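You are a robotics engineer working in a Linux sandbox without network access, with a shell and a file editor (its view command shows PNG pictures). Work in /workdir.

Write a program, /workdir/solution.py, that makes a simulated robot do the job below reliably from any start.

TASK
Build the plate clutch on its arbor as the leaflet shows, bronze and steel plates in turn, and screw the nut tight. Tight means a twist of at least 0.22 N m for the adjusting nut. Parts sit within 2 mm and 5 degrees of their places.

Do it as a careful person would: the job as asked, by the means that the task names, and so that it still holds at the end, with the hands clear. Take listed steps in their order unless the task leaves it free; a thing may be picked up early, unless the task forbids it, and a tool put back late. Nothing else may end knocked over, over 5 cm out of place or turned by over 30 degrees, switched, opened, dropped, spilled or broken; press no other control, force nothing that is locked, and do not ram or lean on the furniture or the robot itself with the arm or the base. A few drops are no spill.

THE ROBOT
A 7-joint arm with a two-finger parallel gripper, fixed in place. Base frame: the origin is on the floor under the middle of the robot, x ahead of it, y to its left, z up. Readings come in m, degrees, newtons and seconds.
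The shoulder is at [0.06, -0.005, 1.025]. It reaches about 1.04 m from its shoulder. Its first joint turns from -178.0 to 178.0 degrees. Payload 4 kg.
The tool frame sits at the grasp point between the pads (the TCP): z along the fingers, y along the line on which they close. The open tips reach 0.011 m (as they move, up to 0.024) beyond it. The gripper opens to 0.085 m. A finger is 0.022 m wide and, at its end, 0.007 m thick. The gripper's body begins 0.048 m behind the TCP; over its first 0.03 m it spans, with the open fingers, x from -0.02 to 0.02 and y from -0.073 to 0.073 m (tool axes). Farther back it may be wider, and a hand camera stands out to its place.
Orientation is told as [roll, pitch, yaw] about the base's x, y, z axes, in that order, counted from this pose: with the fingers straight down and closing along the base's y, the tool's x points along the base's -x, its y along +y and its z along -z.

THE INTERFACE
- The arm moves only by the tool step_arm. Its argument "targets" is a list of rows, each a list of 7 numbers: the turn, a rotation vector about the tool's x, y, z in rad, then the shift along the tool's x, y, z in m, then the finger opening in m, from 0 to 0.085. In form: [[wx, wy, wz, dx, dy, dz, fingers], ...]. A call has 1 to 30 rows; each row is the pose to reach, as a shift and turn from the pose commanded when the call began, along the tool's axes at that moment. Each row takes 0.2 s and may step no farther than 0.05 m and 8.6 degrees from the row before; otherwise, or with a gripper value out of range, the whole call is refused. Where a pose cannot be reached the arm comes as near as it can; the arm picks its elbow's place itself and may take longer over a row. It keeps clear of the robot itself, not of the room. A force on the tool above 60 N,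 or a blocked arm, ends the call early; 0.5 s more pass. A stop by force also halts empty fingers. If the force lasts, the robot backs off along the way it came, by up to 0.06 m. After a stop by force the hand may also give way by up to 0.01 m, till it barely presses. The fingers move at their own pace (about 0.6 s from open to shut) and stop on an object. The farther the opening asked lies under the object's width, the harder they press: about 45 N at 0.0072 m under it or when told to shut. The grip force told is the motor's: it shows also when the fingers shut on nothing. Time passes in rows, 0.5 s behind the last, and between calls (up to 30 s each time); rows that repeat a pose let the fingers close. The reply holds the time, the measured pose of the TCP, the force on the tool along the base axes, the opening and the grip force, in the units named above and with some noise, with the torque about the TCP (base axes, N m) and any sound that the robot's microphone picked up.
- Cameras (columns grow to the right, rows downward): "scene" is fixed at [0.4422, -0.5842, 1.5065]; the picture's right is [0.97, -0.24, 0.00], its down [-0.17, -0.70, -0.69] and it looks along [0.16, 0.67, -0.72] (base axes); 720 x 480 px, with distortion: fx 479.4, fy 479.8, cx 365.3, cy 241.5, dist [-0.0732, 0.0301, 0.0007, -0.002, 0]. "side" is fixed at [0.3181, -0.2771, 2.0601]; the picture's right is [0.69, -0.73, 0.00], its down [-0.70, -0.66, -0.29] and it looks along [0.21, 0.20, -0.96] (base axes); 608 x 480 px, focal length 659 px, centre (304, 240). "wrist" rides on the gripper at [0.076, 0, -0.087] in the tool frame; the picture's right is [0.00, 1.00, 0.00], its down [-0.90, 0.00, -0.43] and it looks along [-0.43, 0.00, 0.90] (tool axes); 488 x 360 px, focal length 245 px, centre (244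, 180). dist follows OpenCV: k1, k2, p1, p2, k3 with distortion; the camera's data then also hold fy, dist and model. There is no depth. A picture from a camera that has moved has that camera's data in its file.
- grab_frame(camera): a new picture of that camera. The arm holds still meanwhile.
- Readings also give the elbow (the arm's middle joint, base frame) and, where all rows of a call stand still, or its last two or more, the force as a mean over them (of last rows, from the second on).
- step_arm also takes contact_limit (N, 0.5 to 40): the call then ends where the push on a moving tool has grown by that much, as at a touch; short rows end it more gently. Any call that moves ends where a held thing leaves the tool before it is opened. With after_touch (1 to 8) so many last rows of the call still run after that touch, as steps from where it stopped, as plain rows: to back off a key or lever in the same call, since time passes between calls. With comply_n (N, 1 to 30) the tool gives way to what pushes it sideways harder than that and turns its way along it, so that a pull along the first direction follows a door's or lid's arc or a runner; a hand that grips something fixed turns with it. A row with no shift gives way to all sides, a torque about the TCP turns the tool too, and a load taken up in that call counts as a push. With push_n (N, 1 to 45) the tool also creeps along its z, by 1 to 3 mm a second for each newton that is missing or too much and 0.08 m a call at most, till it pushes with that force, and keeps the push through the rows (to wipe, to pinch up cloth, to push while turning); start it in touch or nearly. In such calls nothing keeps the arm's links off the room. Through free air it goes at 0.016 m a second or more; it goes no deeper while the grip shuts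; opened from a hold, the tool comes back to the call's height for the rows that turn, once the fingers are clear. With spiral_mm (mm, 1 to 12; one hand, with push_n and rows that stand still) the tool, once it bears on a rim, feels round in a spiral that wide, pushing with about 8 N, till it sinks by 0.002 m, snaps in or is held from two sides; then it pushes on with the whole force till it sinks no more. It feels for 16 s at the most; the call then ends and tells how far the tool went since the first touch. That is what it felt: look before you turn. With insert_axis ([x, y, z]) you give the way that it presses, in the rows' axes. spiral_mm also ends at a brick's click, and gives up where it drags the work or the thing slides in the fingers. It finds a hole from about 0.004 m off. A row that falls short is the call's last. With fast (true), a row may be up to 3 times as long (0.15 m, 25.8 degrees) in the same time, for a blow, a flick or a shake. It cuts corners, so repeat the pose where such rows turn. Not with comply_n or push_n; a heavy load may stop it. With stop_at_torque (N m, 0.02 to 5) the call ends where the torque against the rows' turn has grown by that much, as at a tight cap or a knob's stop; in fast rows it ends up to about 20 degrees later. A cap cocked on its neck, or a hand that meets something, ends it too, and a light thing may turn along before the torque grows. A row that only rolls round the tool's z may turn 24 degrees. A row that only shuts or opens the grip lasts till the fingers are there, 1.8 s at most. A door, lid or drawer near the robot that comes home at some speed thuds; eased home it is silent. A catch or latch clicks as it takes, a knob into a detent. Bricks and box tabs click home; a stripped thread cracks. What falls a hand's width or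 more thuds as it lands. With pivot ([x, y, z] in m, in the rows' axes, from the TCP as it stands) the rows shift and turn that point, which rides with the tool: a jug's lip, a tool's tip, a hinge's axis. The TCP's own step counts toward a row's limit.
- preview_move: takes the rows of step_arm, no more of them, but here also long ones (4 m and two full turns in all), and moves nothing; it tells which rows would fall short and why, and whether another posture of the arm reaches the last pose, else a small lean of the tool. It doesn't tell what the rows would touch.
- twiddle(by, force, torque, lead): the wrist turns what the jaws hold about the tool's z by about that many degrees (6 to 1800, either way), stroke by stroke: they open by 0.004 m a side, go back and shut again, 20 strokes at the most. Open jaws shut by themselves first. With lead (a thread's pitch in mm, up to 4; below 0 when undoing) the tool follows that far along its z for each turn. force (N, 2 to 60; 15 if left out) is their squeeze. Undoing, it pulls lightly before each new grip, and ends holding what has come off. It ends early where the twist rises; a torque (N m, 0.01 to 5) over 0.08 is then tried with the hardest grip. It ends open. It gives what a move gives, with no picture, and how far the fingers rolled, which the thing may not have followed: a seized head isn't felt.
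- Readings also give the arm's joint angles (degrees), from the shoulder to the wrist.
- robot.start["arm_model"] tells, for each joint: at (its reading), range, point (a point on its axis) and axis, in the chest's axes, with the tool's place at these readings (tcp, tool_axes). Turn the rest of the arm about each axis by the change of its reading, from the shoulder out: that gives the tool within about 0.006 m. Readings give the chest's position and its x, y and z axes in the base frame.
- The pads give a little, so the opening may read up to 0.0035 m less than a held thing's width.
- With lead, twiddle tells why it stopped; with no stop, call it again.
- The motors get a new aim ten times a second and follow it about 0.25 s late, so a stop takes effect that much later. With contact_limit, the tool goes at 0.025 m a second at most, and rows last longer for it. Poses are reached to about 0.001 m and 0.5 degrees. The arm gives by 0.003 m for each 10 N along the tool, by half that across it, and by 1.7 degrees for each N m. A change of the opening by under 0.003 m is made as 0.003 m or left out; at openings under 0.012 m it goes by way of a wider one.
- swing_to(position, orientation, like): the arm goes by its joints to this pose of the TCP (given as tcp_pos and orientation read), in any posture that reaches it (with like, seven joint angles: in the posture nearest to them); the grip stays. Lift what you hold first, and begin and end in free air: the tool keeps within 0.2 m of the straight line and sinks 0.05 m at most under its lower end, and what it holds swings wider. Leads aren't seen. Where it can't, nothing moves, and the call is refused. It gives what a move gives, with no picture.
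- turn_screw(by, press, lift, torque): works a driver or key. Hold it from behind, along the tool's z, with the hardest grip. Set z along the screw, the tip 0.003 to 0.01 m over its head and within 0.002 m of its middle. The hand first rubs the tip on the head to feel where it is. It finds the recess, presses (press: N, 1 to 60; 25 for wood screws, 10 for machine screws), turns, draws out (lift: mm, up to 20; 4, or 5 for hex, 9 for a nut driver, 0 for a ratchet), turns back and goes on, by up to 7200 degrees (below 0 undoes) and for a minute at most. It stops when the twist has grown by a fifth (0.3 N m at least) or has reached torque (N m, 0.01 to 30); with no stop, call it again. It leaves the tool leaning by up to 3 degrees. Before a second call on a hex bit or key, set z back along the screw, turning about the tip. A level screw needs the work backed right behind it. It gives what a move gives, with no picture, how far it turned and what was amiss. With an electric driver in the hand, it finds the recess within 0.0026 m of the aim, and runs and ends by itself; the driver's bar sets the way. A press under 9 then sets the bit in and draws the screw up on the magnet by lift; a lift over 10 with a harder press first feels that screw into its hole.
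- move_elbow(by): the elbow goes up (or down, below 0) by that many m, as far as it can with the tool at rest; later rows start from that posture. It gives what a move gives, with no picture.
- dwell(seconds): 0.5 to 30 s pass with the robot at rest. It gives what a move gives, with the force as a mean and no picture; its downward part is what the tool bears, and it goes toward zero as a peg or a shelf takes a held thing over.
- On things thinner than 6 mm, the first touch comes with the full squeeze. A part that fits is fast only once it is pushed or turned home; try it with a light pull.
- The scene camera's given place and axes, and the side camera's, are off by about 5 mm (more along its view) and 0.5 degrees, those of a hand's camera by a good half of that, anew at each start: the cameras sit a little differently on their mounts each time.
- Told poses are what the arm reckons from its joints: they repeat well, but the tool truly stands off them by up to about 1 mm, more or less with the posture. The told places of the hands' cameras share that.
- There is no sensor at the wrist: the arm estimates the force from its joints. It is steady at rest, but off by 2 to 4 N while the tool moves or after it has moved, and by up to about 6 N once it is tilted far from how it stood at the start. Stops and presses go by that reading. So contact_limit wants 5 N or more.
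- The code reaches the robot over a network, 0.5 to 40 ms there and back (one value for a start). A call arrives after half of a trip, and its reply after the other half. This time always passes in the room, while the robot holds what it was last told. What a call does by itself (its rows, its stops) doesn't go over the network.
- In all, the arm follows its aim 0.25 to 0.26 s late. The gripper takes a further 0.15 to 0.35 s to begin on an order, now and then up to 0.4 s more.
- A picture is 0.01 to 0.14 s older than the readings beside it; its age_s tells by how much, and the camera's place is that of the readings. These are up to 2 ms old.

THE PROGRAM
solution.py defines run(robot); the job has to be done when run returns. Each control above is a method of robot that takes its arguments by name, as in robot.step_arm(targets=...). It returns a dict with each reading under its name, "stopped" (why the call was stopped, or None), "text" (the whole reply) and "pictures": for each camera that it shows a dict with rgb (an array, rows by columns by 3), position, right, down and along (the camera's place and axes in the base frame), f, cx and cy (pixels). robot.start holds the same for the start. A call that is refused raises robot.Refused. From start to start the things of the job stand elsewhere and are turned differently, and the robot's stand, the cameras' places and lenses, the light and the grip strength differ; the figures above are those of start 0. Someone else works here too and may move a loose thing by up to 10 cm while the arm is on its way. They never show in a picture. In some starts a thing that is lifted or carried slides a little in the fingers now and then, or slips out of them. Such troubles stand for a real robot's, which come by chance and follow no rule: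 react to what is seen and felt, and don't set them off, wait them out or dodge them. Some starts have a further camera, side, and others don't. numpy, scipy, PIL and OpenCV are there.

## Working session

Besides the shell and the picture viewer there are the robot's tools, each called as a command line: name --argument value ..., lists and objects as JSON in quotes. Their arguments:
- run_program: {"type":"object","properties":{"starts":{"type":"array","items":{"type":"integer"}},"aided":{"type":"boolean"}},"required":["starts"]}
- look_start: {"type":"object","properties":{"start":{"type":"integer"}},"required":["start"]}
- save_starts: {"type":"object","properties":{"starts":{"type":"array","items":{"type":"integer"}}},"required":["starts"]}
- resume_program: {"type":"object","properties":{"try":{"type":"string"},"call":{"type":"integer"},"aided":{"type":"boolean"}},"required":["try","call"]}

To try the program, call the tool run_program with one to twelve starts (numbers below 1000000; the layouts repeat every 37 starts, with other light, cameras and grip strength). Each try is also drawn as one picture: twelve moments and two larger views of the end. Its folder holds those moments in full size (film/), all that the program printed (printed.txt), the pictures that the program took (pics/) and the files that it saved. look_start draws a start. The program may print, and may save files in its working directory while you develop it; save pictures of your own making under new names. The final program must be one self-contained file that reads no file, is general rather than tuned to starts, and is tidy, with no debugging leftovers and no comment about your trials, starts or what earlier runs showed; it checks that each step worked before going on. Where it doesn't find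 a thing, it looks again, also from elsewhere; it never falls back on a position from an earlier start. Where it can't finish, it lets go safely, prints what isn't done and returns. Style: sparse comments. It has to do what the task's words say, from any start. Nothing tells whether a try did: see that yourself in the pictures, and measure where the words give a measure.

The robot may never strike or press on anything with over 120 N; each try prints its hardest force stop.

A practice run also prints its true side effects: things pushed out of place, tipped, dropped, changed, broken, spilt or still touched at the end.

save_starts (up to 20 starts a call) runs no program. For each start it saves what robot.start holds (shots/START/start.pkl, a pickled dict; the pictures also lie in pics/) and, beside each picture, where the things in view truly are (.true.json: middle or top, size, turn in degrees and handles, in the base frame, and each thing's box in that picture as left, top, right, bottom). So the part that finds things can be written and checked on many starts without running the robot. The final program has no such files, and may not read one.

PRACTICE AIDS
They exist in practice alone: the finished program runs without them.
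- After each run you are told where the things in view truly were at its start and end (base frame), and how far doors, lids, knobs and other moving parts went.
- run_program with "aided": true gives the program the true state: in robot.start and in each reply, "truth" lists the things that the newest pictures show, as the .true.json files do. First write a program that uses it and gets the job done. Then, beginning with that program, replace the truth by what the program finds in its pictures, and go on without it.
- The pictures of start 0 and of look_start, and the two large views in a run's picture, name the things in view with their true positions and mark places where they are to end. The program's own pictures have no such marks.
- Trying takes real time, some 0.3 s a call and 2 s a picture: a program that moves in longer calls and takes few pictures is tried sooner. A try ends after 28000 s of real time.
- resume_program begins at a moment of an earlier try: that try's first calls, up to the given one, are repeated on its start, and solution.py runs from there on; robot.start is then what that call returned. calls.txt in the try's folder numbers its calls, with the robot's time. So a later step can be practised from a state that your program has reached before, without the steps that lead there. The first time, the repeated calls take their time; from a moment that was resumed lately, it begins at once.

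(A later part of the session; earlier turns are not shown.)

View /workdir/v/m0.png

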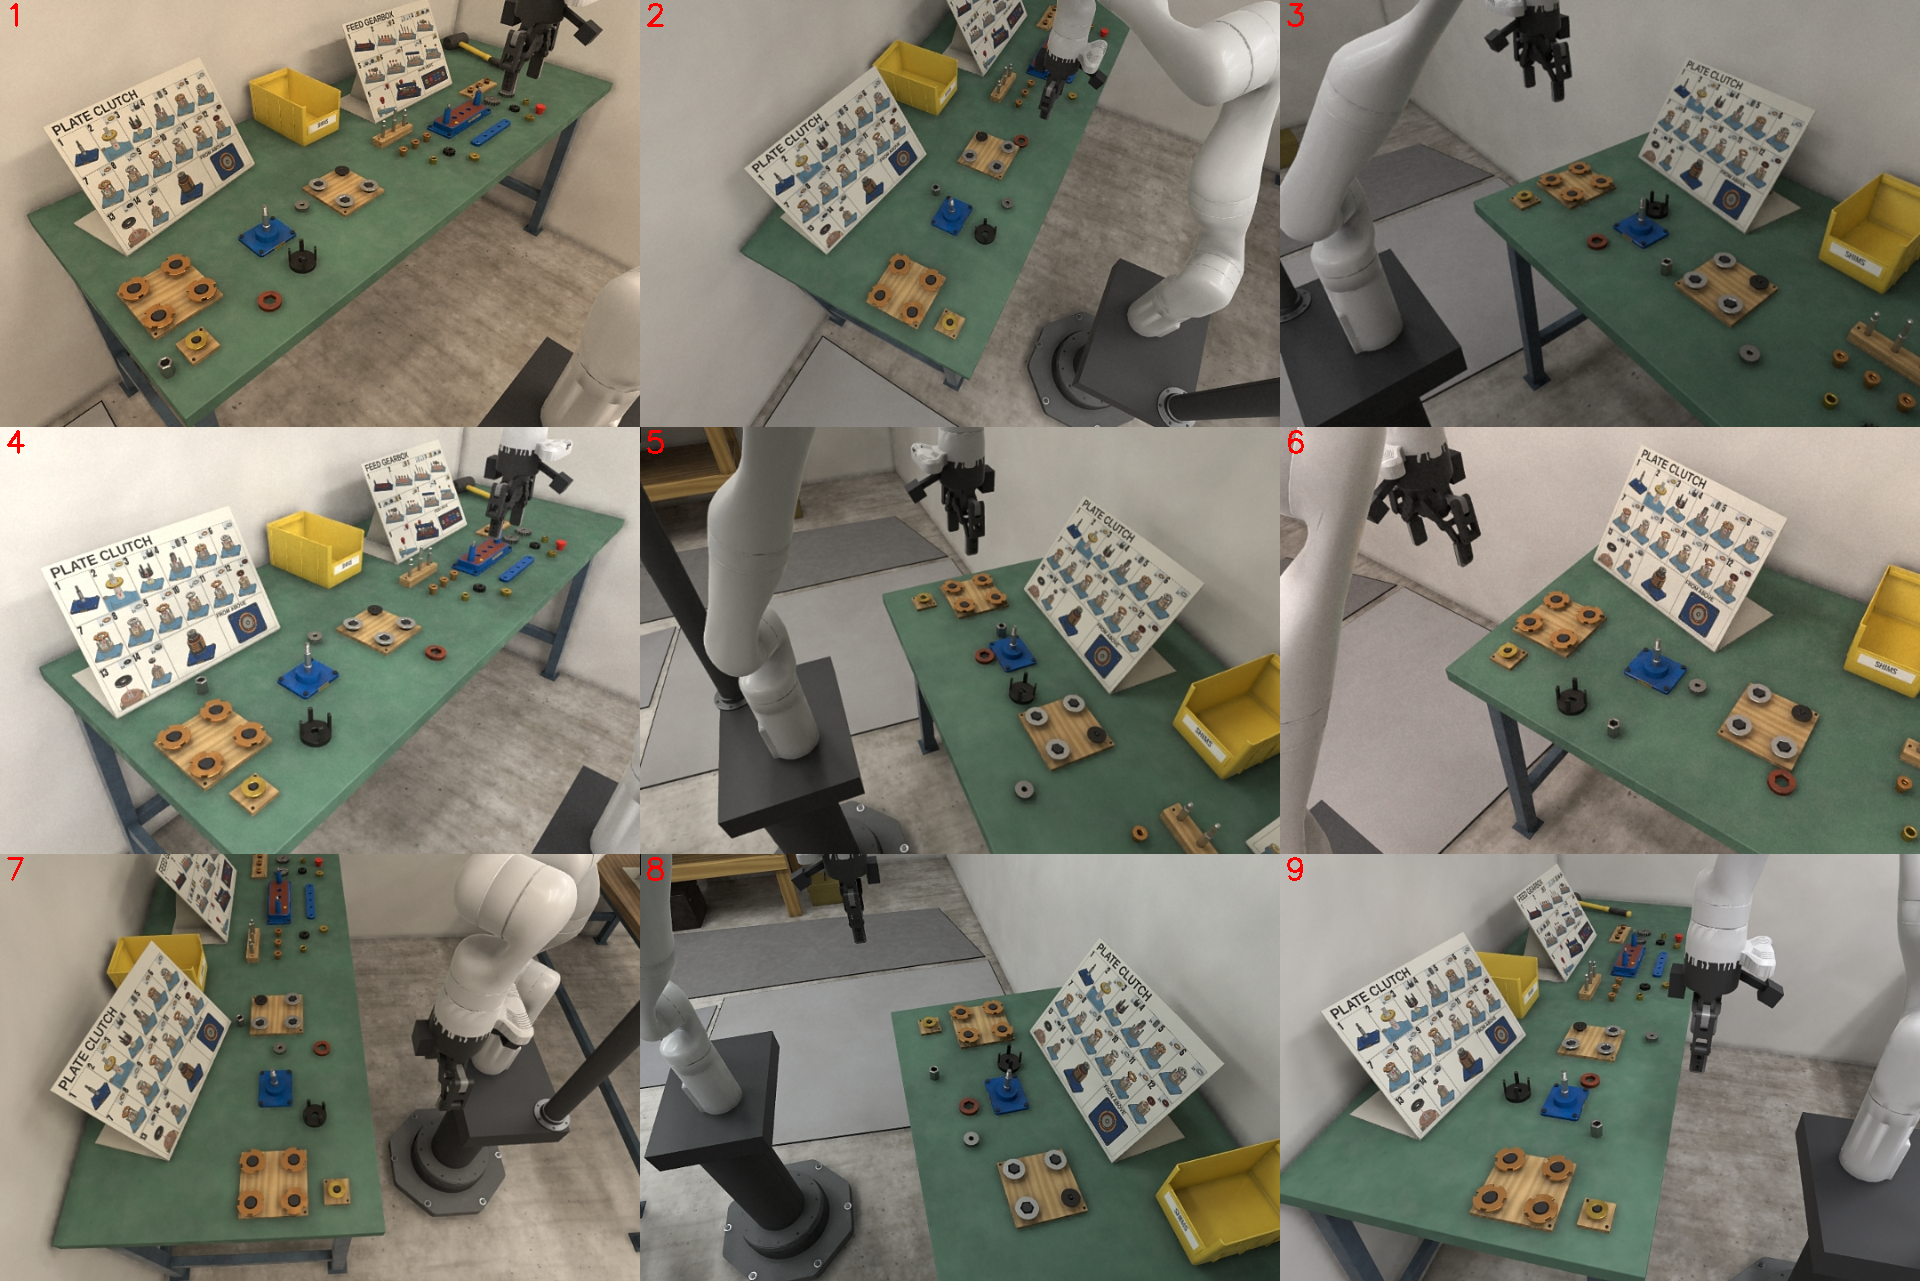

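View /workdir/v/a.png

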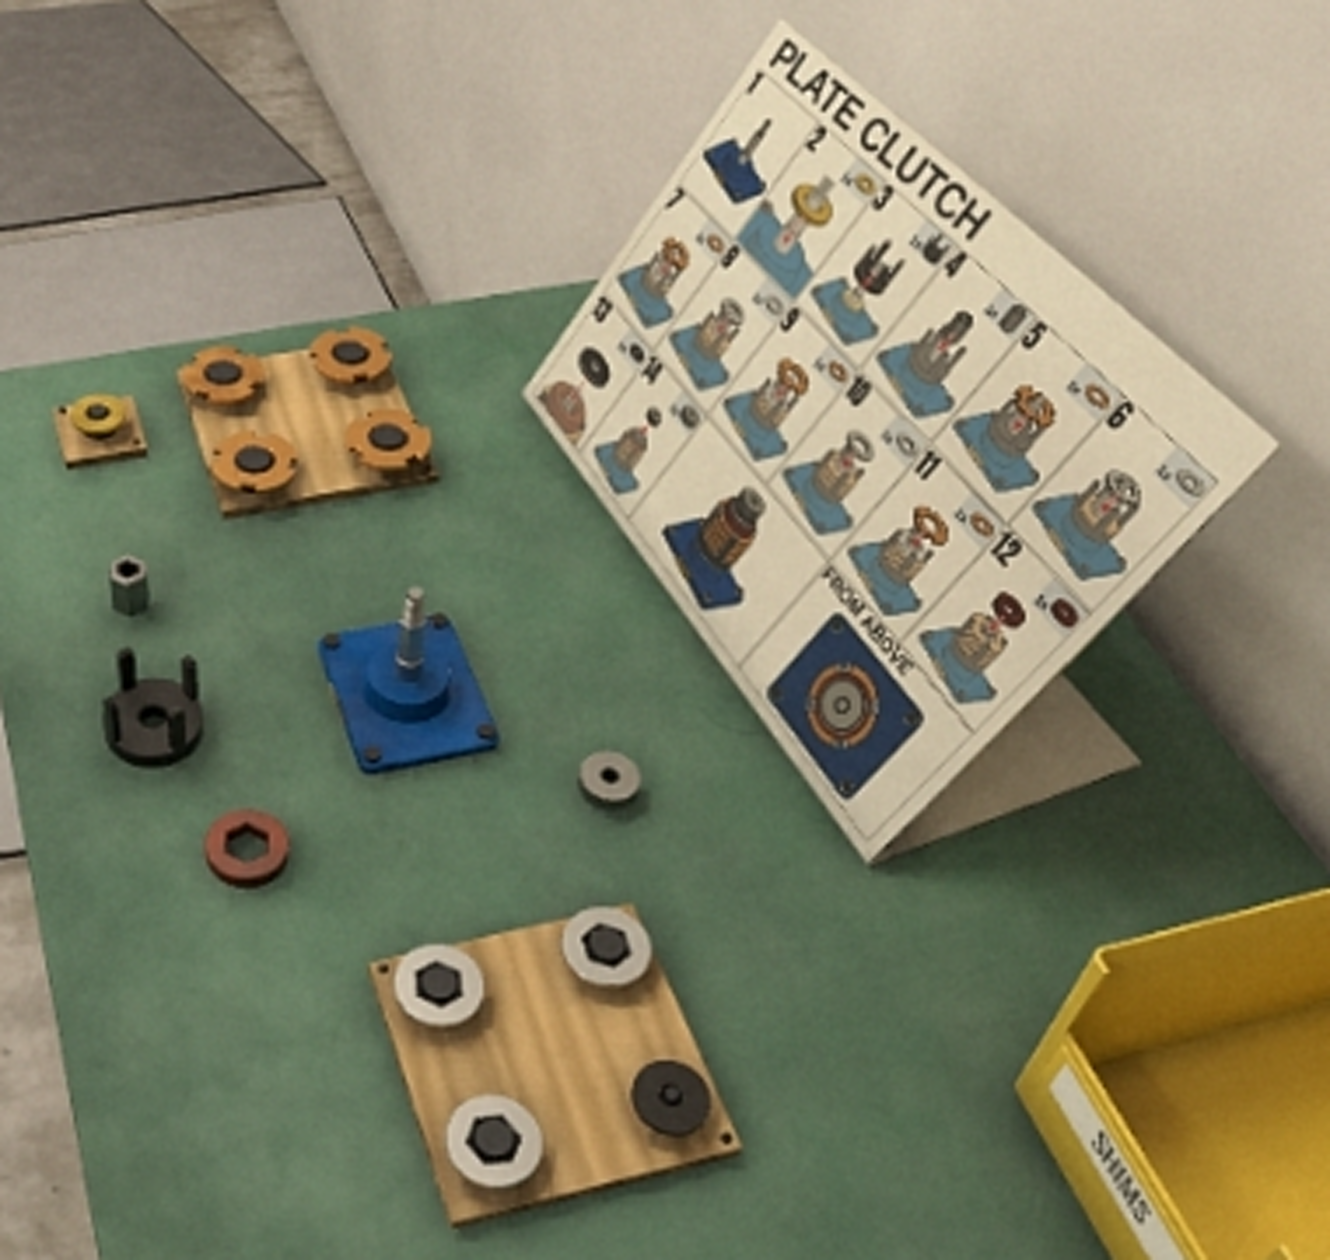

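```bash
cd /workdir; python3 - <<'E'
import pickle,json,glob,numpy as np
names=set()
for s in range(37):
    T={}
    for f in glob.glob(f'shots/{s}/pics/*.true.json'):
        for t in json.load(open(f))['things']:
            T[(t['name'],tuple(t['centre']))]=t; names.add(t['name'])
    g=lambda n:[t for k,t in T.items() if k[0]==n]
    w=np.array(g('clutch washer')[0]['centre'])
    o=w-[0.538-0.66,0.28-0.02,0]
    print(s,np.round(o,3),g('clutch washer')[0]['yaw'],[ (n[-5:],*np.round((np.array(g(n)[0]['centre'])-o)[:2]*1000).astype(int).tolist(),int(g(n)[0]['yaw'])) for n in ['clutch drum','clutch hub','pressure plate','adjusting nut'] if g(n)], sorted(t['yaw'] for t in g('bronze clutch plate')+g('steel clutch plate'))[:2])
    for t in g('clutch leaflet'): print('     leaf',np.array(t['centre'])-o,t['size'],t['yaw'])
print(names)
E
```

```text
0 [0.66  0.02  0.761] -90.0 [(' drum', -135, 2, -113), ('h hub', -130, 102, -15), ('plate', -102, -96, -16), ('g nut', 105, -104, -64)] [-90.0, -73.0]
1 [0.71  0.07  0.761] -90.0 [(' drum', -98, -11, -83), ('h hub', -130, 324, -139), ('plate', -132, 105, -139), ('g nut', 34, -132, 138)] [-90.0, -73.0]
2 [ 0.61  -0.03   0.761] -90.0 [(' drum', -93, 2, -18), ('h hub', 92, -56, -33), ('plate', -53, -347, 161), ('g nut', -108, -113, 128)] [-90.0, -73.0]
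3 [ 0.61  -0.08   0.761] -90.0 [(' drum', 95, 21, 118), ('h hub', -42, -144, -102), ('plate', -89, 18, -105), ('g nut', -88, -384, 63)] [-90.0, -73.0]
4 [0.66  0.02  0.761] -90.0 [(' drum', -105, 98, -72), ('h hub', 145, 159, 61), ('plate', -136, -258, 31), ('g nut', 99, -122, -54)] [-90.0, -73.0]
5 [0.56  0.07  0.761] -90.0 [(' drum', -22, -132, 95), ('h hub', 20, 64, 63), ('plate', -52, 4, 150), ('g nut', -126, -342, -116)] [-90.0, -73.0]
     leaf [0.258 0.003 0.112] [0.42, 0.193, 0.265] -91.0
6 [ 0.71  -0.08   0.761] -90.0 [(' drum', -146, 78, 68), ('h hub', -159, -26, 122), ('plate', -88, -317, -72), ('g nut', 18, -102, 18)] [-90.0, -73.0]
7 [0.61  0.07  0.761] -90.0 [(' drum', -81, 73, -14), ('h hub', 115, -225, 1), ('plate', -107, -127, 63), ('g nut', 5, -129, 129)] [-90.0, -73.0]
8 [ 0.71  -0.13   0.761] -90.0 [(' drum', 49, 82, 33), ('h hub', -141, 82, -7), ('plate', -80, -26, 102), ('g nut', -97, -116, 166)] [-90.0, -73.0]
9 [ 0.66  -0.03   0.761] -90.0 [(' drum', 127, -13, 67), ('h hub', -74, 68, -39), ('plate', -19, -94, -60), ('g nut', -132, -306, 6)] [-90.0, -73.0]
10 [ 0.56  -0.13   0.761] -90.0 [(' drum', -142, -81, 156), ('h hub', 159, 168, 165), ('plate', -7, 97, -89), ('g nut', 134, -290, 93)] [-90.0, -73.0]
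11 [ 0.66  -0.08   0.761] -90.0 [(' drum', -119, -82, -122), ('h hub', -39, 111, 178), ('plate', -162, 34, -47), ('g nut', -112, -185, 159)] [-90.0, -73.0]
12 [ 0.66  -0.13   0.761] -90.0 [(' drum', -14, -92, -55), ('h hub', -104, 72, 22), ('plate', 237, -210, -135), ('g nut', -147, -306, -121)] [-90.0, -73.0]
13 [0.66  0.07  0.761] -90.0 [(' drum', -157, -63, 150), ('h hub', -27, -150, -98), ('plate', 120, -45, -48), ('g nut', -100, -164, 54)] [-90.0, -73.0]
14 [ 0.66  -0.08   0.761] -90.0 [(' drum', -112, -19, 74), ('h hub', -168, 72, 47), ('plate', -115, -131, -152), ('g nut', -102, -253, -68)] [-90.0, -73.0]
15 [0.51  0.22  0.761] -90.0 [(' drum', -125, 97, 14), ('h hub', 125, -20, 160), ('plate', -84, -413, 133), ('g nut', 192, -343, 101)] [-90.0, -73.0]
16 [0.61  0.07  0.761] -90.0 [(' drum', -92, -127, -72), ('h hub', -115, -24, -115), ('plate', 158, -291, 176), ('g nut', -6, -346, 40)] [-90.0, -73.0]
17 [ 0.66  -0.08   0.761] -90.0 [(' drum', -97, 30, 17), ('h hub', -109, -195, 156), ('plate', 130, -379, 172), ('g nut', 30, 79, 29)] [-90.0, -73.0]
18 [0.56  0.17  0.761] -90.0 [(' drum', 27, 72, 4), ('h hub', -113, -14, 119), ('plate', 59, -86, -28), ('g nut', 122, -373, -172)] [-90.0, -73.0]
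19 [ 0.56  -0.08   0.761] -90.0 [(' drum', 110, -26, 32), ('h hub', -176, -152, -98), ('plate', -142, -373, 95), ('g nut', -12, -92, -87)] [-90.0, -73.0]
20 [ 0.66  -0.08   0.761] -90.0 [(' drum', 72, 72, -9), ('h hub', -125, 98, -25), ('plate', -103, -34, -108), ('g nut', -41, -124, 146)] [-90.0, -73.0]
21 [ 0.61  -0.08   0.761] -90.0 [(' drum', -156, 100, 151), ('h hub', -91, -73, -80), ('plate', 24, -379, -113), ('g nut', -161, -105, 102)] [-90.0, -73.0]
22 [0.61  0.02  0.761] -90.0 [(' drum', -147, 173, -38), ('h hub', 41, -85, -10), ('plate', 125, -258, 173), ('g nut', -68, -137, -169)] [-90.0, -73.0]
23 [ 0.56  -0.08   0.761] -90.0 [(' drum', -151, 61, 97), ('h hub', 58, 79, -97), ('plate', -63, 135, -106), ('g nut', -42, -109, 76)] [-90.0, -73.0]
24 [ 0.66  -0.03   0.761] -90.0 [(' drum', 100, -42, 53), ('h hub', -21, 61, 171), ('plate', 54, -396, -116), ('g nut', -172, -140, -13)] [-90.0, -73.0]
25 [ 0.66  -0.13   0.761] -90.0 [(' drum', -121, -227, -66), ('h hub', -126, 70, 9), ('plate', 78, -66, 164), ('g nut', -23, -79, 30)] [-90.0, -73.0]
26 [ 0.61  -0.03   0.761] -90.0 [(' drum', 99, 16, 38), ('h hub', 114, -115, -141), ('plate', -26, 97, 111), ('g nut', 128, -243, -21)] [-90.0, -73.0]
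27 [0.66  0.07  0.761] -90.0 [(' drum', 127, 2, -72), ('h hub', 144, 108, -104), ('plate', -62, -29, -61), ('g nut', -128, -265, -43)] [-90.0, -73.0]
28 [0.66  0.07  0.761] -90.0 [(' drum', -92, -51, 57), ('h hub', -129, 319, -151), ('plate', -150, -205, 153), ('g nut', 83, -99, 133)] [-90.0, -73.0]
29 [0.71  0.07  0.761] -90.0 [(' drum', -94, -23, 32), ('h hub', -90, 104, 143), ('plate', 54, -88, 121), ('g nut', -9, -373, -124)] [-90.0, -73.0]
30 [0.61  0.02  0.761] -90.0 [(' drum', -134, -121, -10), ('h hub', -62, -144, 150), ('plate', -131, -308, 18), ('g nut', -132, -240, -108)] [-90.0, -73.0]
31 [ 0.61  -0.13   0.761] -90.0 [(' drum', -84, 74, 14), ('h hub', -2, -82, 145), ('plate', 150, -77, -123), ('g nut', 105, -152, 92)] [-90.0, -73.0]
32 [ 0.56  -0.03   0.761] -90.0 [(' drum', -97, 2, -100), ('h hub', 133, -80, 137), ('plate', -12, -404, 61), ('g nut', -75, -112, -113)] [-90.0, -73.0]
33 [ 0.71  -0.08   0.761] -90.0 [(' drum', -66, 83, 36), ('h hub', -117, 165, 124), ('plate', -112, -32, -119), ('g nut', -46, -141, -164)] [-90.0, -73.0]
34 [ 0.61  -0.03   0.761] -90.0 [(' drum', 113, 4, 95), ('h hub', 100, 112, 7), ('plate', 1, -100, -138), ('g nut', -88, -134, -134)] [-90.0, -73.0]
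35 [ 0.56  -0.08   0.761] -90.0 [(' drum', -115, 15, 77), ('h hub', -188, 70, 169), ('plate', 87, -138, 33), ('g nut', -171, -265, -60)] [-90.0, -73.0]
36 [ 0.61  -0.08   0.761] -90.0 [(' drum', 44, 92, -17), ('h hub', 195, 276, -146), ('plate', 67, -379, 134), ('g nut', -81, 10, -165)] [-90.0, -73.0]
{'bronze clutch plate', 'flanged bush', 'steel clutch plate', 'brass thumb nut', 'clutch leaflet', 'short gear shaft', 'clutch drum', 'adjusting nut', 'clutch washer', 'pressure plate', 'clutch hub', 'gear spacer', 'thrust collar'}
```

look_start --start 5

```text
clock: 0.0
tcp_pos: [0.4491, 0.0678, 1.0812]
orientation: [0.1, -0.1, -0.1]
ft_force: [0.0, 0.0, 0.0]
moment: [0.0, 0.0, 0.0]
opening: 0.085
gripper_force: 0.0
joint angles: [-37.2, 24.7, -70.7, 85.6, 23.3, 86.0, 146.5]
elbow: [0.1901, -0.111, 1.4089]
chest position: [-0.0001, 0.0001, 1.0247]
chest axes: [[1.0, 0.0, 0.0], [0.0, 1.0, 0.0], [0.0, 0.0, 1.0]]
pictures: runs/003_start5/pics/000_scene.png, runs/003_start5/pics/000_wrist.png, runs/003_start5/pics/000_side.png
```

```bash
cd /workdir; cat > lib0.py <<'E'
import numpy as np, pickle, cv2
from scipy.spatial.transform import Rotation as Rot
R0=np.diag([-1.,1,-1])
def ori(o): return Rot.from_euler('xyz',o,degrees=True).as_matrix()@R0
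class A:
    def __init__(s,robot):
        s.r=robot; s.last=robot.start; s.p=np.array(s.last['tcp_pos']); s.R=ori(s.last['orientation']); s.g=0.085; s.n=0; s.log=[]
    def go(s,p,R=None,g=None,v=0.04,**kw):
        p=np.array(p,float); R=s.R if R is None else R
        if g is not None: s.g=g
        while True:
            w=Rot.from_matrix(s.R.T@R).as_rotvec(); d=s.R.T@(p-s.p)
            n=max(1,int(np.ceil(max(np.linalg.norm(d)/v,np.degrees(np.linalg.norm(w))/8))))
            m=min(n,30)
            rows=[[*(w*k/n),*(d*k/n),s.g] for k in range(1,m+1)]
            s.last=s.r.step_arm(targets=rows,**kw)
            s.p=s.p+s.R@d*m/n; s.R=s.R@Rot.from_rotvec(w*m/n).as_matrix()
            if s.last['stopped']:
                s.p=np.array(s.last['tcp_pos']); s.R=ori(s.last['orientation']); break
            if m==n: break
        print('go',np.round(p,4),'->',s.last['tcp_pos'],s.last['orientation'],s.last['ft_force'],s.last['opening'],s.last['stopped'],list(s.last.get('pictures',{})))
        return s.last
    def pic(s,name,cam='wrist'):
        r=s.r.grab_frame(camera=cam)
        pickle.dump({k:v for k,v in r.items()},open(f'{name}.pkl','wb'))
        return r
    def look(s,name,tgt,dist,yaw,pitch=0):
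        R=ori([0,pitch,yaw])
        al=R@np.array([-0.43,0,0.903]); c=np.array(tgt)-al*dist
        s.go(c-R@np.array([0.076,0,-0.087]),R)
        return s.pic(name)
E
cat lib0.py > solution.py; cat >> solution.py <<'E'
def run(robot):
    a=A(robot)
    print(robot.start['truth'])
    a.go([0.6,0.02,1.0])
    print(a.last['text'])
    a.look('leaf0',[0.918,0.023,0.873],0.32,0,-25)
    print(a.last['text'])
    for i,(y,z) in enumerate([(0.13,0.05),(0,0.05),(-0.13,0.05),(-0.13,-0.04),(0,-0.04),(0.13,-0.04)]):
        a.look(f'leaf{i+1}',[0.918+z*0.72,0.023+y,0.873+z],0.165,0,-20)
    a.go([0.66,0.02,0.95],ori([0,0,0]))
    for i,yaw in enumerate([0,60,-60]):
        a.look(f'arb{i}',[0.66,0.02,0.80],0.17,yaw,0)
    a.go([0.66,0.02,0.90],ori([0,0,0]))
    a.go([0.66,0.02,0.85],ori([0,0,0])); a.pic('arb3')
    a.go([0.64,0.02,0.81],ori([0,-30,0])); a.pic('arb4')
    a.go([0.62,0.02,0.9],ori([0,0,0]))
    for n,p in [('drum',[0.525,0.022,0.80]),('hub',[0.53,0.122,0.785]),('washer',[0.538,0.28,0.78]),('bronze',[0.63,0.208,0.78]),('steel',[0.63,-0.19,0.78]),('collar',[0.72,-0.275,0.78]),('press',[0.558,-0.076,0.77]),('nut',[0.765,-0.084,0.77])]:
        a.go([p[0],p[1],0.9],ori([0,0,0]))
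        a.go(p); a.pic(n)
        a.go(np.array(p)+[0,0,0.01],ori([0,-25,0])); a.pic(n+'2')
        a.go([p[0],p[1],0.9],ori([0,0,0]))
E
```

```text
(no output)
```

run_program --starts '[0]' --aided true

```text
start 0: the program ran to its end; ended at 83 s after 76 calls; force stops 0; side effects: none; picture: runs/004_start0/film.png
truly, at the start (base frame, m): clutch washer middle [0.538, 0.28, 0.761], turned -90.0 degrees; clutch drum middle [0.525, 0.022, 0.762], turned -113.0 degrees; clutch hub middle [0.53, 0.122, 0.756], turned -15.0 degrees; bronze clutch plate middle [0.63, 0.3, 0.761], turned -90.0 degrees; steel clutch plate middle [0.63, -0.19, 0.761], turned -73.0 degrees; bronze clutch plate middle [0.63, 0.208, 0.761], turned -68.0 degrees; steel clutch plate middle [0.63, -0.275, 0.761], turned -39.0 degrees; bronze clutch plate middle [0.722, 0.3, 0.761], turned -46.0 degrees; steel clutch plate middle [0.72, -0.19, 0.761], turned -5.0 degrees; bronze clutch plate middle [0.722, 0.208, 0.761], turned -24.0 degrees; pressure plate middle [0.558, -0.076, 0.745], turned -16.0 degrees; thrust collar middle [0.72, -0.275, 0.761], turned -90.0 degrees; adjusting nut middle [0.765, -0.084, 0.747], turned -64.0 degrees
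truly, at the end (base frame, m): clutch washer middle [0.538, 0.28, 0.761], turned -90.0 degrees; clutch drum middle [0.525, 0.022, 0.762], turned -113.0 degrees; clutch hub middle [0.53, 0.122, 0.756], turned -15.0 degrees; bronze clutch plate middle [0.63, 0.3, 0.761], turned -90.0 degrees; steel clutch plate middle [0.63, -0.19, 0.761], turned -73.0 degrees; bronze clutch plate middle [0.63, 0.208, 0.761], turned -68.0 degrees; steel clutch plate middle [0.63, -0.275, 0.761], turned -39.0 degrees; bronze clutch plate middle [0.722, 0.3, 0.761], turned -46.0 degrees; steel clutch plate middle [0.72, -0.19, 0.761], turned -5.0 degrees; bronze clutch plate middle [0.722, 0.208, 0.761], turned -24.0 degrees; pressure plate middle [0.558, -0.076, 0.745], turned -16.0 degrees; thrust collar middle [0.72, -0.275, 0.761], turned -90.0 degrees; adjusting nut middle [0.765, -0.084, 0.747], turned -64.0 degrees; clutch leaflet middle [0.955, 0.052, 0.873], turned -83.0 degrees
] [1.0, 0.2, -0.7] 0.0852 None []
go [0.538 0.28  0.9  ] -> [0.4803, 0.3326, 0.9014] [-0.1, -3.0, -3.9] [1.6, 1.0, 0.6] 0.0852 None []
go [0.538 0.28  0.78 ] -> [0.4863, 0.3323, 0.7812] [0.1, -3.1, -3.9] [-2.2, 0.9, 1.2] 0.0852 None []
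go [0.538 0.28  0.79 ] -> [0.486, 0.3321, 0.7922] [0.5, -28.0, -4.3] [0.6, -1.7, 1.7] 0.0852 None []
go [0.538 0.28  0.9  ] -> [0.4792, 0.3327, 0.9015] [0.4, -3.0, -3.8] [0.8, 0.4, 0.8] 0.0852 None []
go [0.63  0.208 0.9  ] -> [0.566, 0.2556, 0.9069] [0.1, -3.0, -3.8] [1.1, 0.6, 0.2] 0.0852 None []
go [0.63  0.208 0.78 ] -> [0.5716, 0.2553, 0.7868] [0.0, -2.9, -3.8] [-0.3, 1.8, 1.7] 0.0852 None []
go [0.63  0.208 0.79 ] -> [0.572, 0.2549, 0.7968] [0.4, -27.9, -4.2] [-1.0, -0.3, 1.4] 0.0852 None []
go [0.63  0.208 0.9  ] -> [0.5666, 0.254, 0.9063] [0.2, -2.8, -3.9] [0.7, 0.4, 0.6] 0.0852 None []
go [ 0.63 -0.19  0.9 ] -> [0.5389, -0.1419, 0.9048] [0.1, -2.8, -3.9] [0.4, 1.1, -0.1] 0.0852 None []
go [ 0.63 -0.19  0.78] -> [0.5452, -0.1428, 0.7852] [0.1, -2.8, -3.9] [-0.3, 0.0, 1.5] 0.0852 None []
go [ 0.63 -0.19  0.79] -> [0.5443, -0.1429, 0.7955] [0.1, -27.9, -4.0] [1.7, 0.9, 1.6] 0.0852 None []
go [ 0.63 -0.19  0.9 ] -> [0.5388, -0.143, 0.9051] [0.4, -2.9, -4.1] [-0.3, -1.7, 1.5] 0.0852 None []
go [ 0.72  -0.275  0.9  ] -> [0.6228, -0.2335, 0.9091] [0.3, -2.7, -4.0] [0.3, 0.8, 0.6] 0.0852 None []
go [ 0.72  -0.275  0.78 ] -> [0.6294, -0.2342, 0.7901] [0.1, -2.9, -4.1] [0.6, 1.1, 1.0] 0.0852 None []
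go [ 0.72  -0.275  0.79 ] -> [0.6286, -0.2341, 0.8] [0.4, -27.9, -4.3] [0.7, 0.2, 0.8] 0.0852 None []
go [ 0.72  -0.275  0.9  ] -> [0.6233, -0.2341, 0.9099] [0.2, -2.8, -3.8] [0.4, -0.4, 1.9] 0.0852 None []
go [ 0.558 -0.076  0.9  ] -> [0.4753, -0.0242, 0.9017] [0.0, -3.0, -3.9] [0.3, 0.1, 1.2] 0.0852 None []
go [ 0.558 -0.076  0.77 ] -> [0.482, -0.0237, 0.7715] [0.2, -2.7, -3.8] [0.2, 1.0, 2.7] 0.0852 None []
go [ 0.558 -0.076  0.78 ] -> [0.4812, -0.0236, 0.7825] [0.0, -27.9, -3.9] [-1.4, -1.6, 1.8] 0.0852 None []
go [ 0.558 -0.076  0.9  ] -> [0.4748, -0.0238, 0.902] [0.4, -3.1, -4.0] [1.6, -0.7, 1.7] 0.0852 None []
go [ 0.765 -0.084  0.9  ] -> [0.6801, -0.0465, 0.9124] [0.3, -2.9, -4.0] [0.0, 0.3, 1.2] 0.0852 None []
go [ 0.765 -0.084  0.77 ] -> [0.6889, -0.0487, 0.7829] [0.6, -3.0, -4.6] [5.2, -4.0, 3.4] 0.0852 None []
go [ 0.765 -0.084  0.78 ] -> [0.6996, -0.0498, 0.794] [-0.1, -27.1, -7.6] [32.5, -1.9, -2.2] 0.0835 None []
go [ 0.765 -0.084  0.9  ] -> [0.6811, -0.0469, 0.9118] [0.2, -3.1, -4.2] [0.7, 0.1, 1.9] 0.0852 None []
```

```bash
cd /workdir; ls runs/004_start0 runs/004_start0/pics | head -60; cut -c1-400 runs/004_start0/printed.txt | head -60; head -30 runs/004_start0/calls.txt | cut -c1-250
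```

```text
runs/004_start0:
arb0.pkl
arb1.pkl
arb2.pkl
arb3.pkl
arb4.pkl
bronze.pkl
bronze2.pkl
calls.txt
collar.pkl
collar2.pkl
drum.pkl
drum2.pkl
film
film.png
hub.pkl
hub2.pkl
leaf0.pkl
leaf1.pkl
leaf2.pkl
leaf3.pkl
leaf4.pkl
leaf5.pkl
leaf6.pkl
nut.pkl
nut2.pkl
pics
press.pkl
press2.pkl
printed.txt
solution.py
steel.pkl
steel2.pkl
washer.pkl
washer2.pkl

runs/004_start0/pics:
000_scene.json
000_scene.png
000_side.json
000_side.png
000_wrist.json
000_wrist.png
003_wrist.json
003_wrist.png
006_wrist.json
006_wrist.png
008_wrist.json
008_wrist.png
010_wrist.json
010_wrist.png
013_wrist.json
013_wrist.png
015_wrist.json
015_wrist.png
017_wrist.json
017_wrist.png
021_wrist.json
021_wrist.png
023_wrist.json
[{'name': 'clutch washer', 'centre': [0.538, 0.28, 0.761], 'size': [0.038, 0.038, 0.004], 'yaw': -90.0, 'tilt': 0, 'foot_top_z': [0.759, 0.763]}, {'name': 'clutch drum', 'centre': [0.525, 0.022, 0.762], 'size': [0.058, 0.058, 0.045], 'yaw': -113.0, 'tilt': 0, 'foot_top_z': [0.74, 0.785]}, {'name': 'clutch hub', 'centre': [0.53, 0.122, 0.756], 'size': [0.022, 0.025, 0.032], 'yaw': -15.0, 'tilt': 0,
go [0.6  0.02 1.  ] -> [0.6002, 0.0211, 1.0008] [0.0, -0.1, 0.0] [2.7, -0.3, 2.3] 0.0852 None []
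clock: 2.7
tcp_pos: [0.6002, 0.0211, 1.0008]
orientation: [0.0, -0.1, 0.0]
ft_force: [2.7, -0.3, 2.3]
moment: [0.16, 0.31, -0.01]
opening: 0.0852
gripper_force: 0.0
joint angles: [-13.7, 37.1, -30.9, 67.5, 18.3, 80.0, 164.9]
elbow: [0.3022, -0.0659, 1.363]
joints allow a turn about the tool's z of: [360.0, -30.0]
chest position: [0.0, -0.0, 1.0248]
chest axes: [[1.0, 0.0, 0.0], [0.0, 1.0, 0.0], [0.0, 0.0, 1.0]]
go [0.7768 0.023  1.03  ] -> [0.7772, 0.0238, 1.0297] [-0.2, -24.9, 0.2] [-1.6, 0.1, 2.0] 0.0852 None []
clock: 4.6
tcp_pos: [0.7772, 0.0238, 1.0297]
orientation: [-0.2, -24.9, 0.2]
ft_force: [-1.6, 0.1, 2.0]
moment: [-0.14, -0.25, -0.07]
opening: 0.0852
gripper_force: 0.1
joint angles: [-9.7, 43.7, -28.9, 54.5, 26.1, 61.7, 164.8]
elbow: [0.3431, -0.055, 1.3309]
joints allow a turn about the tool's z of: [360.0, -10.0]
chest position: [0.0, -0.0, 1.0248]
chest axes: [[1.0, 0.0, 0.0], [0.0, 1.0, 0.0], [0.0, 0.0, 1.0]]
go [0.9375 0.153  0.983 ] -> [0.8581, 0.0884, 1.0063] [0.2, -22.6, -0.2] [0.3, 0.0, 1.5] 0.0852 None []
go [0.9375 0.023  0.983 ] -> [0.8574, -0.0418, 1.0052] [0.2, -22.6, -0.2] [1.3, 0.1, 0.4] 0.0852 None []
go [ 0.9375 -0.107   0.983 ] -> [0.8564, -0.0622, 1.0048] [0.0, -23.2, -0.2] [0.0, -0.6, 1.6] 0.0852 None []
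go [ 0.8727 -0.107   0.893 ] -> [0.7963, -0.0617, 0.9111] [0.0, -23.2, -0.2] [0.8, 0.1, 0.6] 0.0852 None []
go [0.8727 0.023  0.893 ] -> [0.7957, 0.0676, 0.911] [0.0, -23.2, -0.2] [0.3, 0.4, 0.9] 0.0852 None []
go [0.8727 0.153  0.893 ] -> [0.7957, 0.1974, 0.9116] [0.0, -23.0, -0.1] [-0.3, -0.8, 1.5] 0.0852 None []
go [0.66 0.02 0.95] -> [0.5811, 0.0654, 0.9571] [0.2, -3.0, -0.2] [0.1, 0.5, 0.8] 0.0852 None []
go [0.6629 0.02   0.8665] -> [0.5876, 0.065, 0.8741] [0.2, -3.1, -0.2] [0.3, 0.8, 1.2] 0.0852 None []
go [0.6615 0.0225 0.8665] -> [0.5864, 0.0674, 0.8744] [-2.2, -1.8, 56.3] [0.1, 1.2, 1.4] 0.0852 None []
go [0.6615 0.0175 0.8665] -> [0.5865, 0.062, 0.8741] [2.8, -1.3, -64.2] [0.1, -0.5, 0.5] 0.0852 None []
go [0.66 0.02 0.9 ] -> [0.5831, 0.065, 0.9077] [0.4, -3.0, -4.0] [0.2, -0.4, 2.0] 0.0852 None []
go [0.66 0.02 0.85] -> [0.5856, 0.0647, 0.8579] [0.3, -3.0, -4.0] [-0.8, -0.3, 0.2] 0.0852 None []
go [0.64 0.02 0.81] -> [0.5678, 0.0665, 0.817] [0.4, -32.9, -4.1] [0.6, 0.3, -0.1] 0.0852 None []
go [0.62 0.02 0.9 ] -> [0.5437, 0.0674, 0.906] [0.4, -3.0, -3.9] [1.0, 0.4, 2.2] 0.0852 None []
go [0.525 0.022 0.9  ] -> [0.4482, 0.0759, 0.9007] [0.3, -3.1, -3.9] [1.7, 1.6, 1.1] 0.0852 None []
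go [0.525 0.022 0.8  ] -> [0.4533, 0.0763, 0.7997] [0.3, -2.9, -3.9] [1.1, 1.1, 1.9] 0.0852 None []
go [0.525 0.022 0.81 ] -> [0.454, 0.0764, 0.8112] [0.3, -28.3, -4.3] [-0.8, -0.7, 0.4] 0.0852 None []
go [0.525 0.022 0.9  ] -> [0.4492, 0.0756, 0.9004] [0.3, -3.3, -3.8] [1.5, 0.8, 1.3] 0.0852 None []
go [0.53  0.122 0.9  ] -> [0.4611, 0.1761, 0.9008] [-0.2, -2.9, -3.9] [-0.3, 0.1, 1.1] 0.0852 None []
go [0.53  0.122 0.785] -> [0.4662, 0.176, 0.7861] [0.0, -3.0, -3.9] [1.2, 0.5, 1.2] 0.0852 None []
go [0.53  0.122 0.795] -> [0.4662, 0.1751, 0.7963] [0.5, -27.9, -4.4] [-0.5, -0.1, 2.7] 0.0852 None []
go [0.53  0.122 0.9  ] -> [0.461, 0.1748, 0.9007] [0.1, -3.1, -3.9] [1.0, 0.2, -0.7] 0.0852 None []
go [0.538 0.28  0.9  ] -> [0.4803, 0.3326, 0.9014] [-0.1, -3.0, -3.9] [1.6, 1.0, 0.6] 0.0852 None []
go [0.538 0.28  0.78 ] -> [0.4863, 0.3323, 0.7812] [0.1, -3.1, -3.9] [-2.2, 0.9, 1.2] 0.0852 None []
go [0.538 0.28  0.79 ] -> [0.486, 0.3321, 0.7922] [0.5, -28.0, -4.3] [0.6, -1.7, 1.7] 0.0852 None []
go [0.538 0.28  0.9  ] -> [0.4792, 0.3327, 0.9015] [0.4, -3.0, -3.8] [0.8, 0.4, 0.8] 0.0852 None []
go [0.63  0.208 0.9  ] -> [0.566, 0.2556, 0.9069] [0.1, -3.0, -3.8] [1.1, 0.6, 0.2] 0.0852 None []
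go [0.63  0.208 0.78 ] -> [0.5716, 0.2553, 0.7868] [0.0, -2.9, -3.8] [-0.3, 1.8, 1.7] 0.0852 None []
go [0.63  0.208 0.79 ] -> [0.572, 0.2549, 0.7968] [0.4, -27.9, -4.2] [-1.0, -0.3, 1.4] 0.0852 None []
go [0.63  0.208 0.9  ] -> [0.5666, 0.254, 0.9063] [0.2, -2.8, -3.9] [0.7, 0.4, 0.6] 0.0852 None []
go [ 0.63 -0.19  0.9 ] -> [0.5389, -0.1419, 0.9048] [0.1, -2.8, -3.9] [0.4, 1.1, -0.1] 0.0852 None []
go [ 0.63 -0.19  0.78] -> [0.5452, -0.1428, 0.7852] [0.1, -2.8, -3.9] [-0.3, 0.0, 1.5] 0.0852 None []
go [ 0.63 -0.19  0.79] -> [0.5443, -0.1429, 0.7955] [0.1, -27.9, -4.0] [1.7, 0.9, 1.6] 0.0852 None []
1 2.7 s step_arm
2 4.6 s step_arm
3 4.6 s grab_frame
4 7.3 s step_arm
5 7.3 s grab_frame
6 9.7 s step_arm
7 9.8 s grab_frame
8 11.2 s step_arm
9 11.2 s grab_frame
10 13.3 s step_arm
11 13.3 s grab_frame
12 15.4 s step_arm
13 15.4 s grab_frame
14 16.9 s step_arm
15 16.9 s grab_frame
16 19.6 s step_arm
17 21.5 s step_arm
18 21.5 s grab_frame
19 23.8 s step_arm
20 23.8 s grab_frame
21 27.3 s step_arm
22 27.3 s grab_frame
23 29.5 s step_arm
24 30.4 s step_arm
25 30.4 s grab_frame
26 31.7 s step_arm
27 31.7 s grab_frame
28 33.3 s step_arm
29 34.5 s step_arm
30 35.7 s step_arm
```

View /workdir/runs/004_start0/film.png

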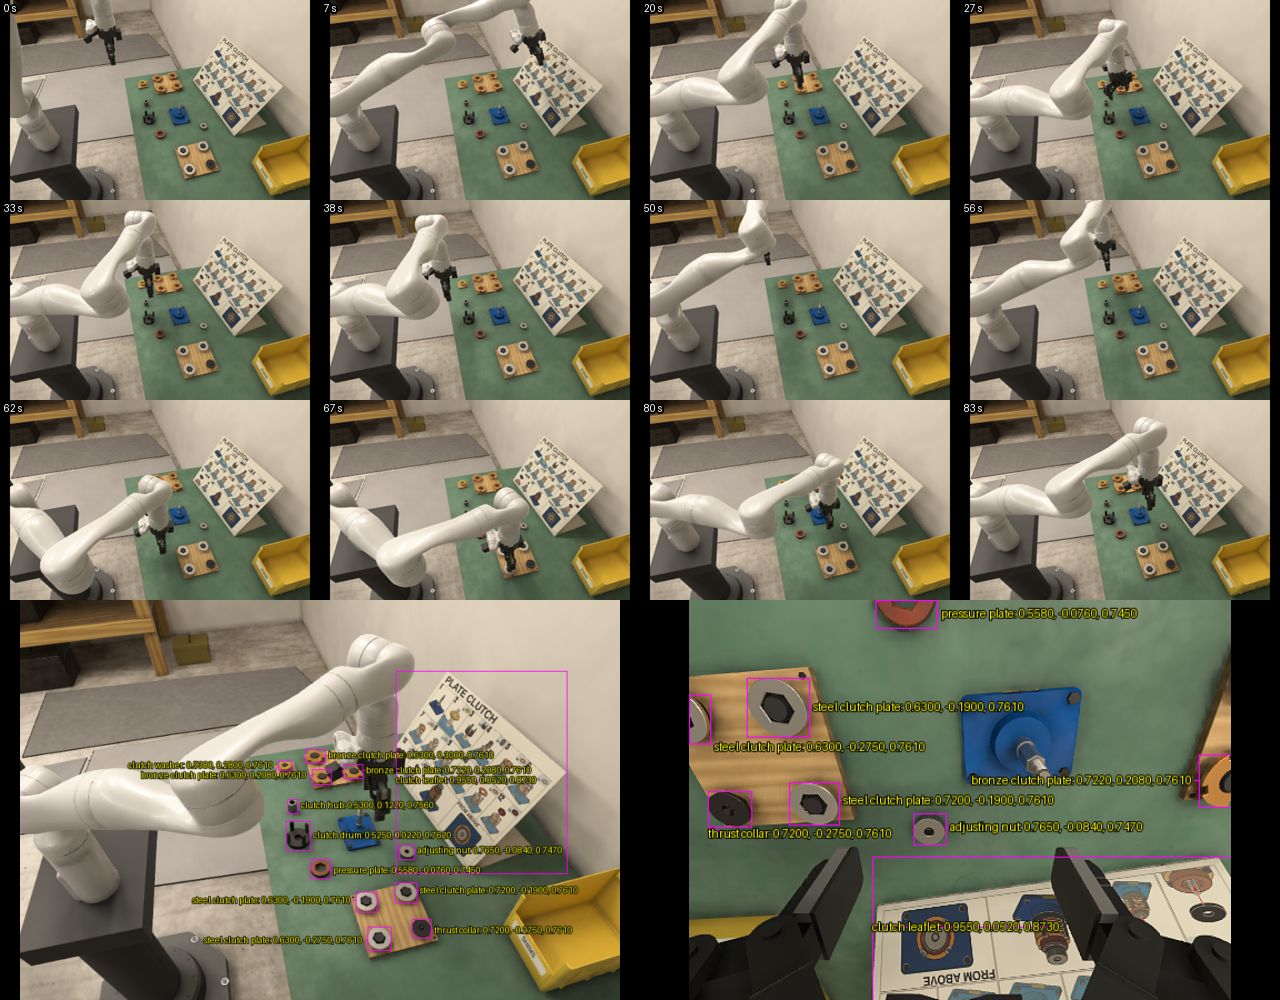

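```bash
cd /workdir; cat > show.py <<'E'
import sys,pickle,cv2,numpy as np
# show.py out scale cols rot files...
out,sc,cols,rot=sys.argv[1],float(sys.argv[2]),int(sys.argv[3]),int(sys.argv[4])
ims=[]
for f in sys.argv[5:]:
    if f.endswith('.pkl'):
        d=pickle.load(open(f,'rb')); d=d.get('pictures',d); p=d if 'rgb' in d else list(d.values())[0]; im=p['rgb'][:,:,::-1]
    else: im=cv2.imread(f)
    if rot: im=im[::-1,::-1]
    im=cv2.resize(np.ascontiguousarray(im),None,fx=sc,fy=sc,interpolation=cv2.INTER_CUBIC)
    cv2.putText(im,f.split('/')[-1][:-4],(3,14),0,0.5,(0,0,255),1); ims.append(im)
H=max(i.shape[0] for i in ims);W=max(i.shape[1] for i in ims)
ims=[cv2.copyMakeBorder(i,0,H-i.shape[0],0,W-i.shape[1],0) for i in ims]
while len(ims)%cols: ims.append(ims[0]*0)
cv2.imwrite(out,np.vstack([np.hstack(ims[i:i+cols]) for i in range(0,len(ims),cols)]))
E
python3 show.py v/a.png 2 2 1 runs/004_start0/leaf{1,3,4,6}.pkl; python3 -c "
import pickle;d=pickle.load(open('runs/004_start0/leaf1.pkl','rb'));print(d['text']);print(d.keys())"
```

```text
taken
dict_keys(['stopped', 'text', 'taken', 'truth', 'pictures'])
```

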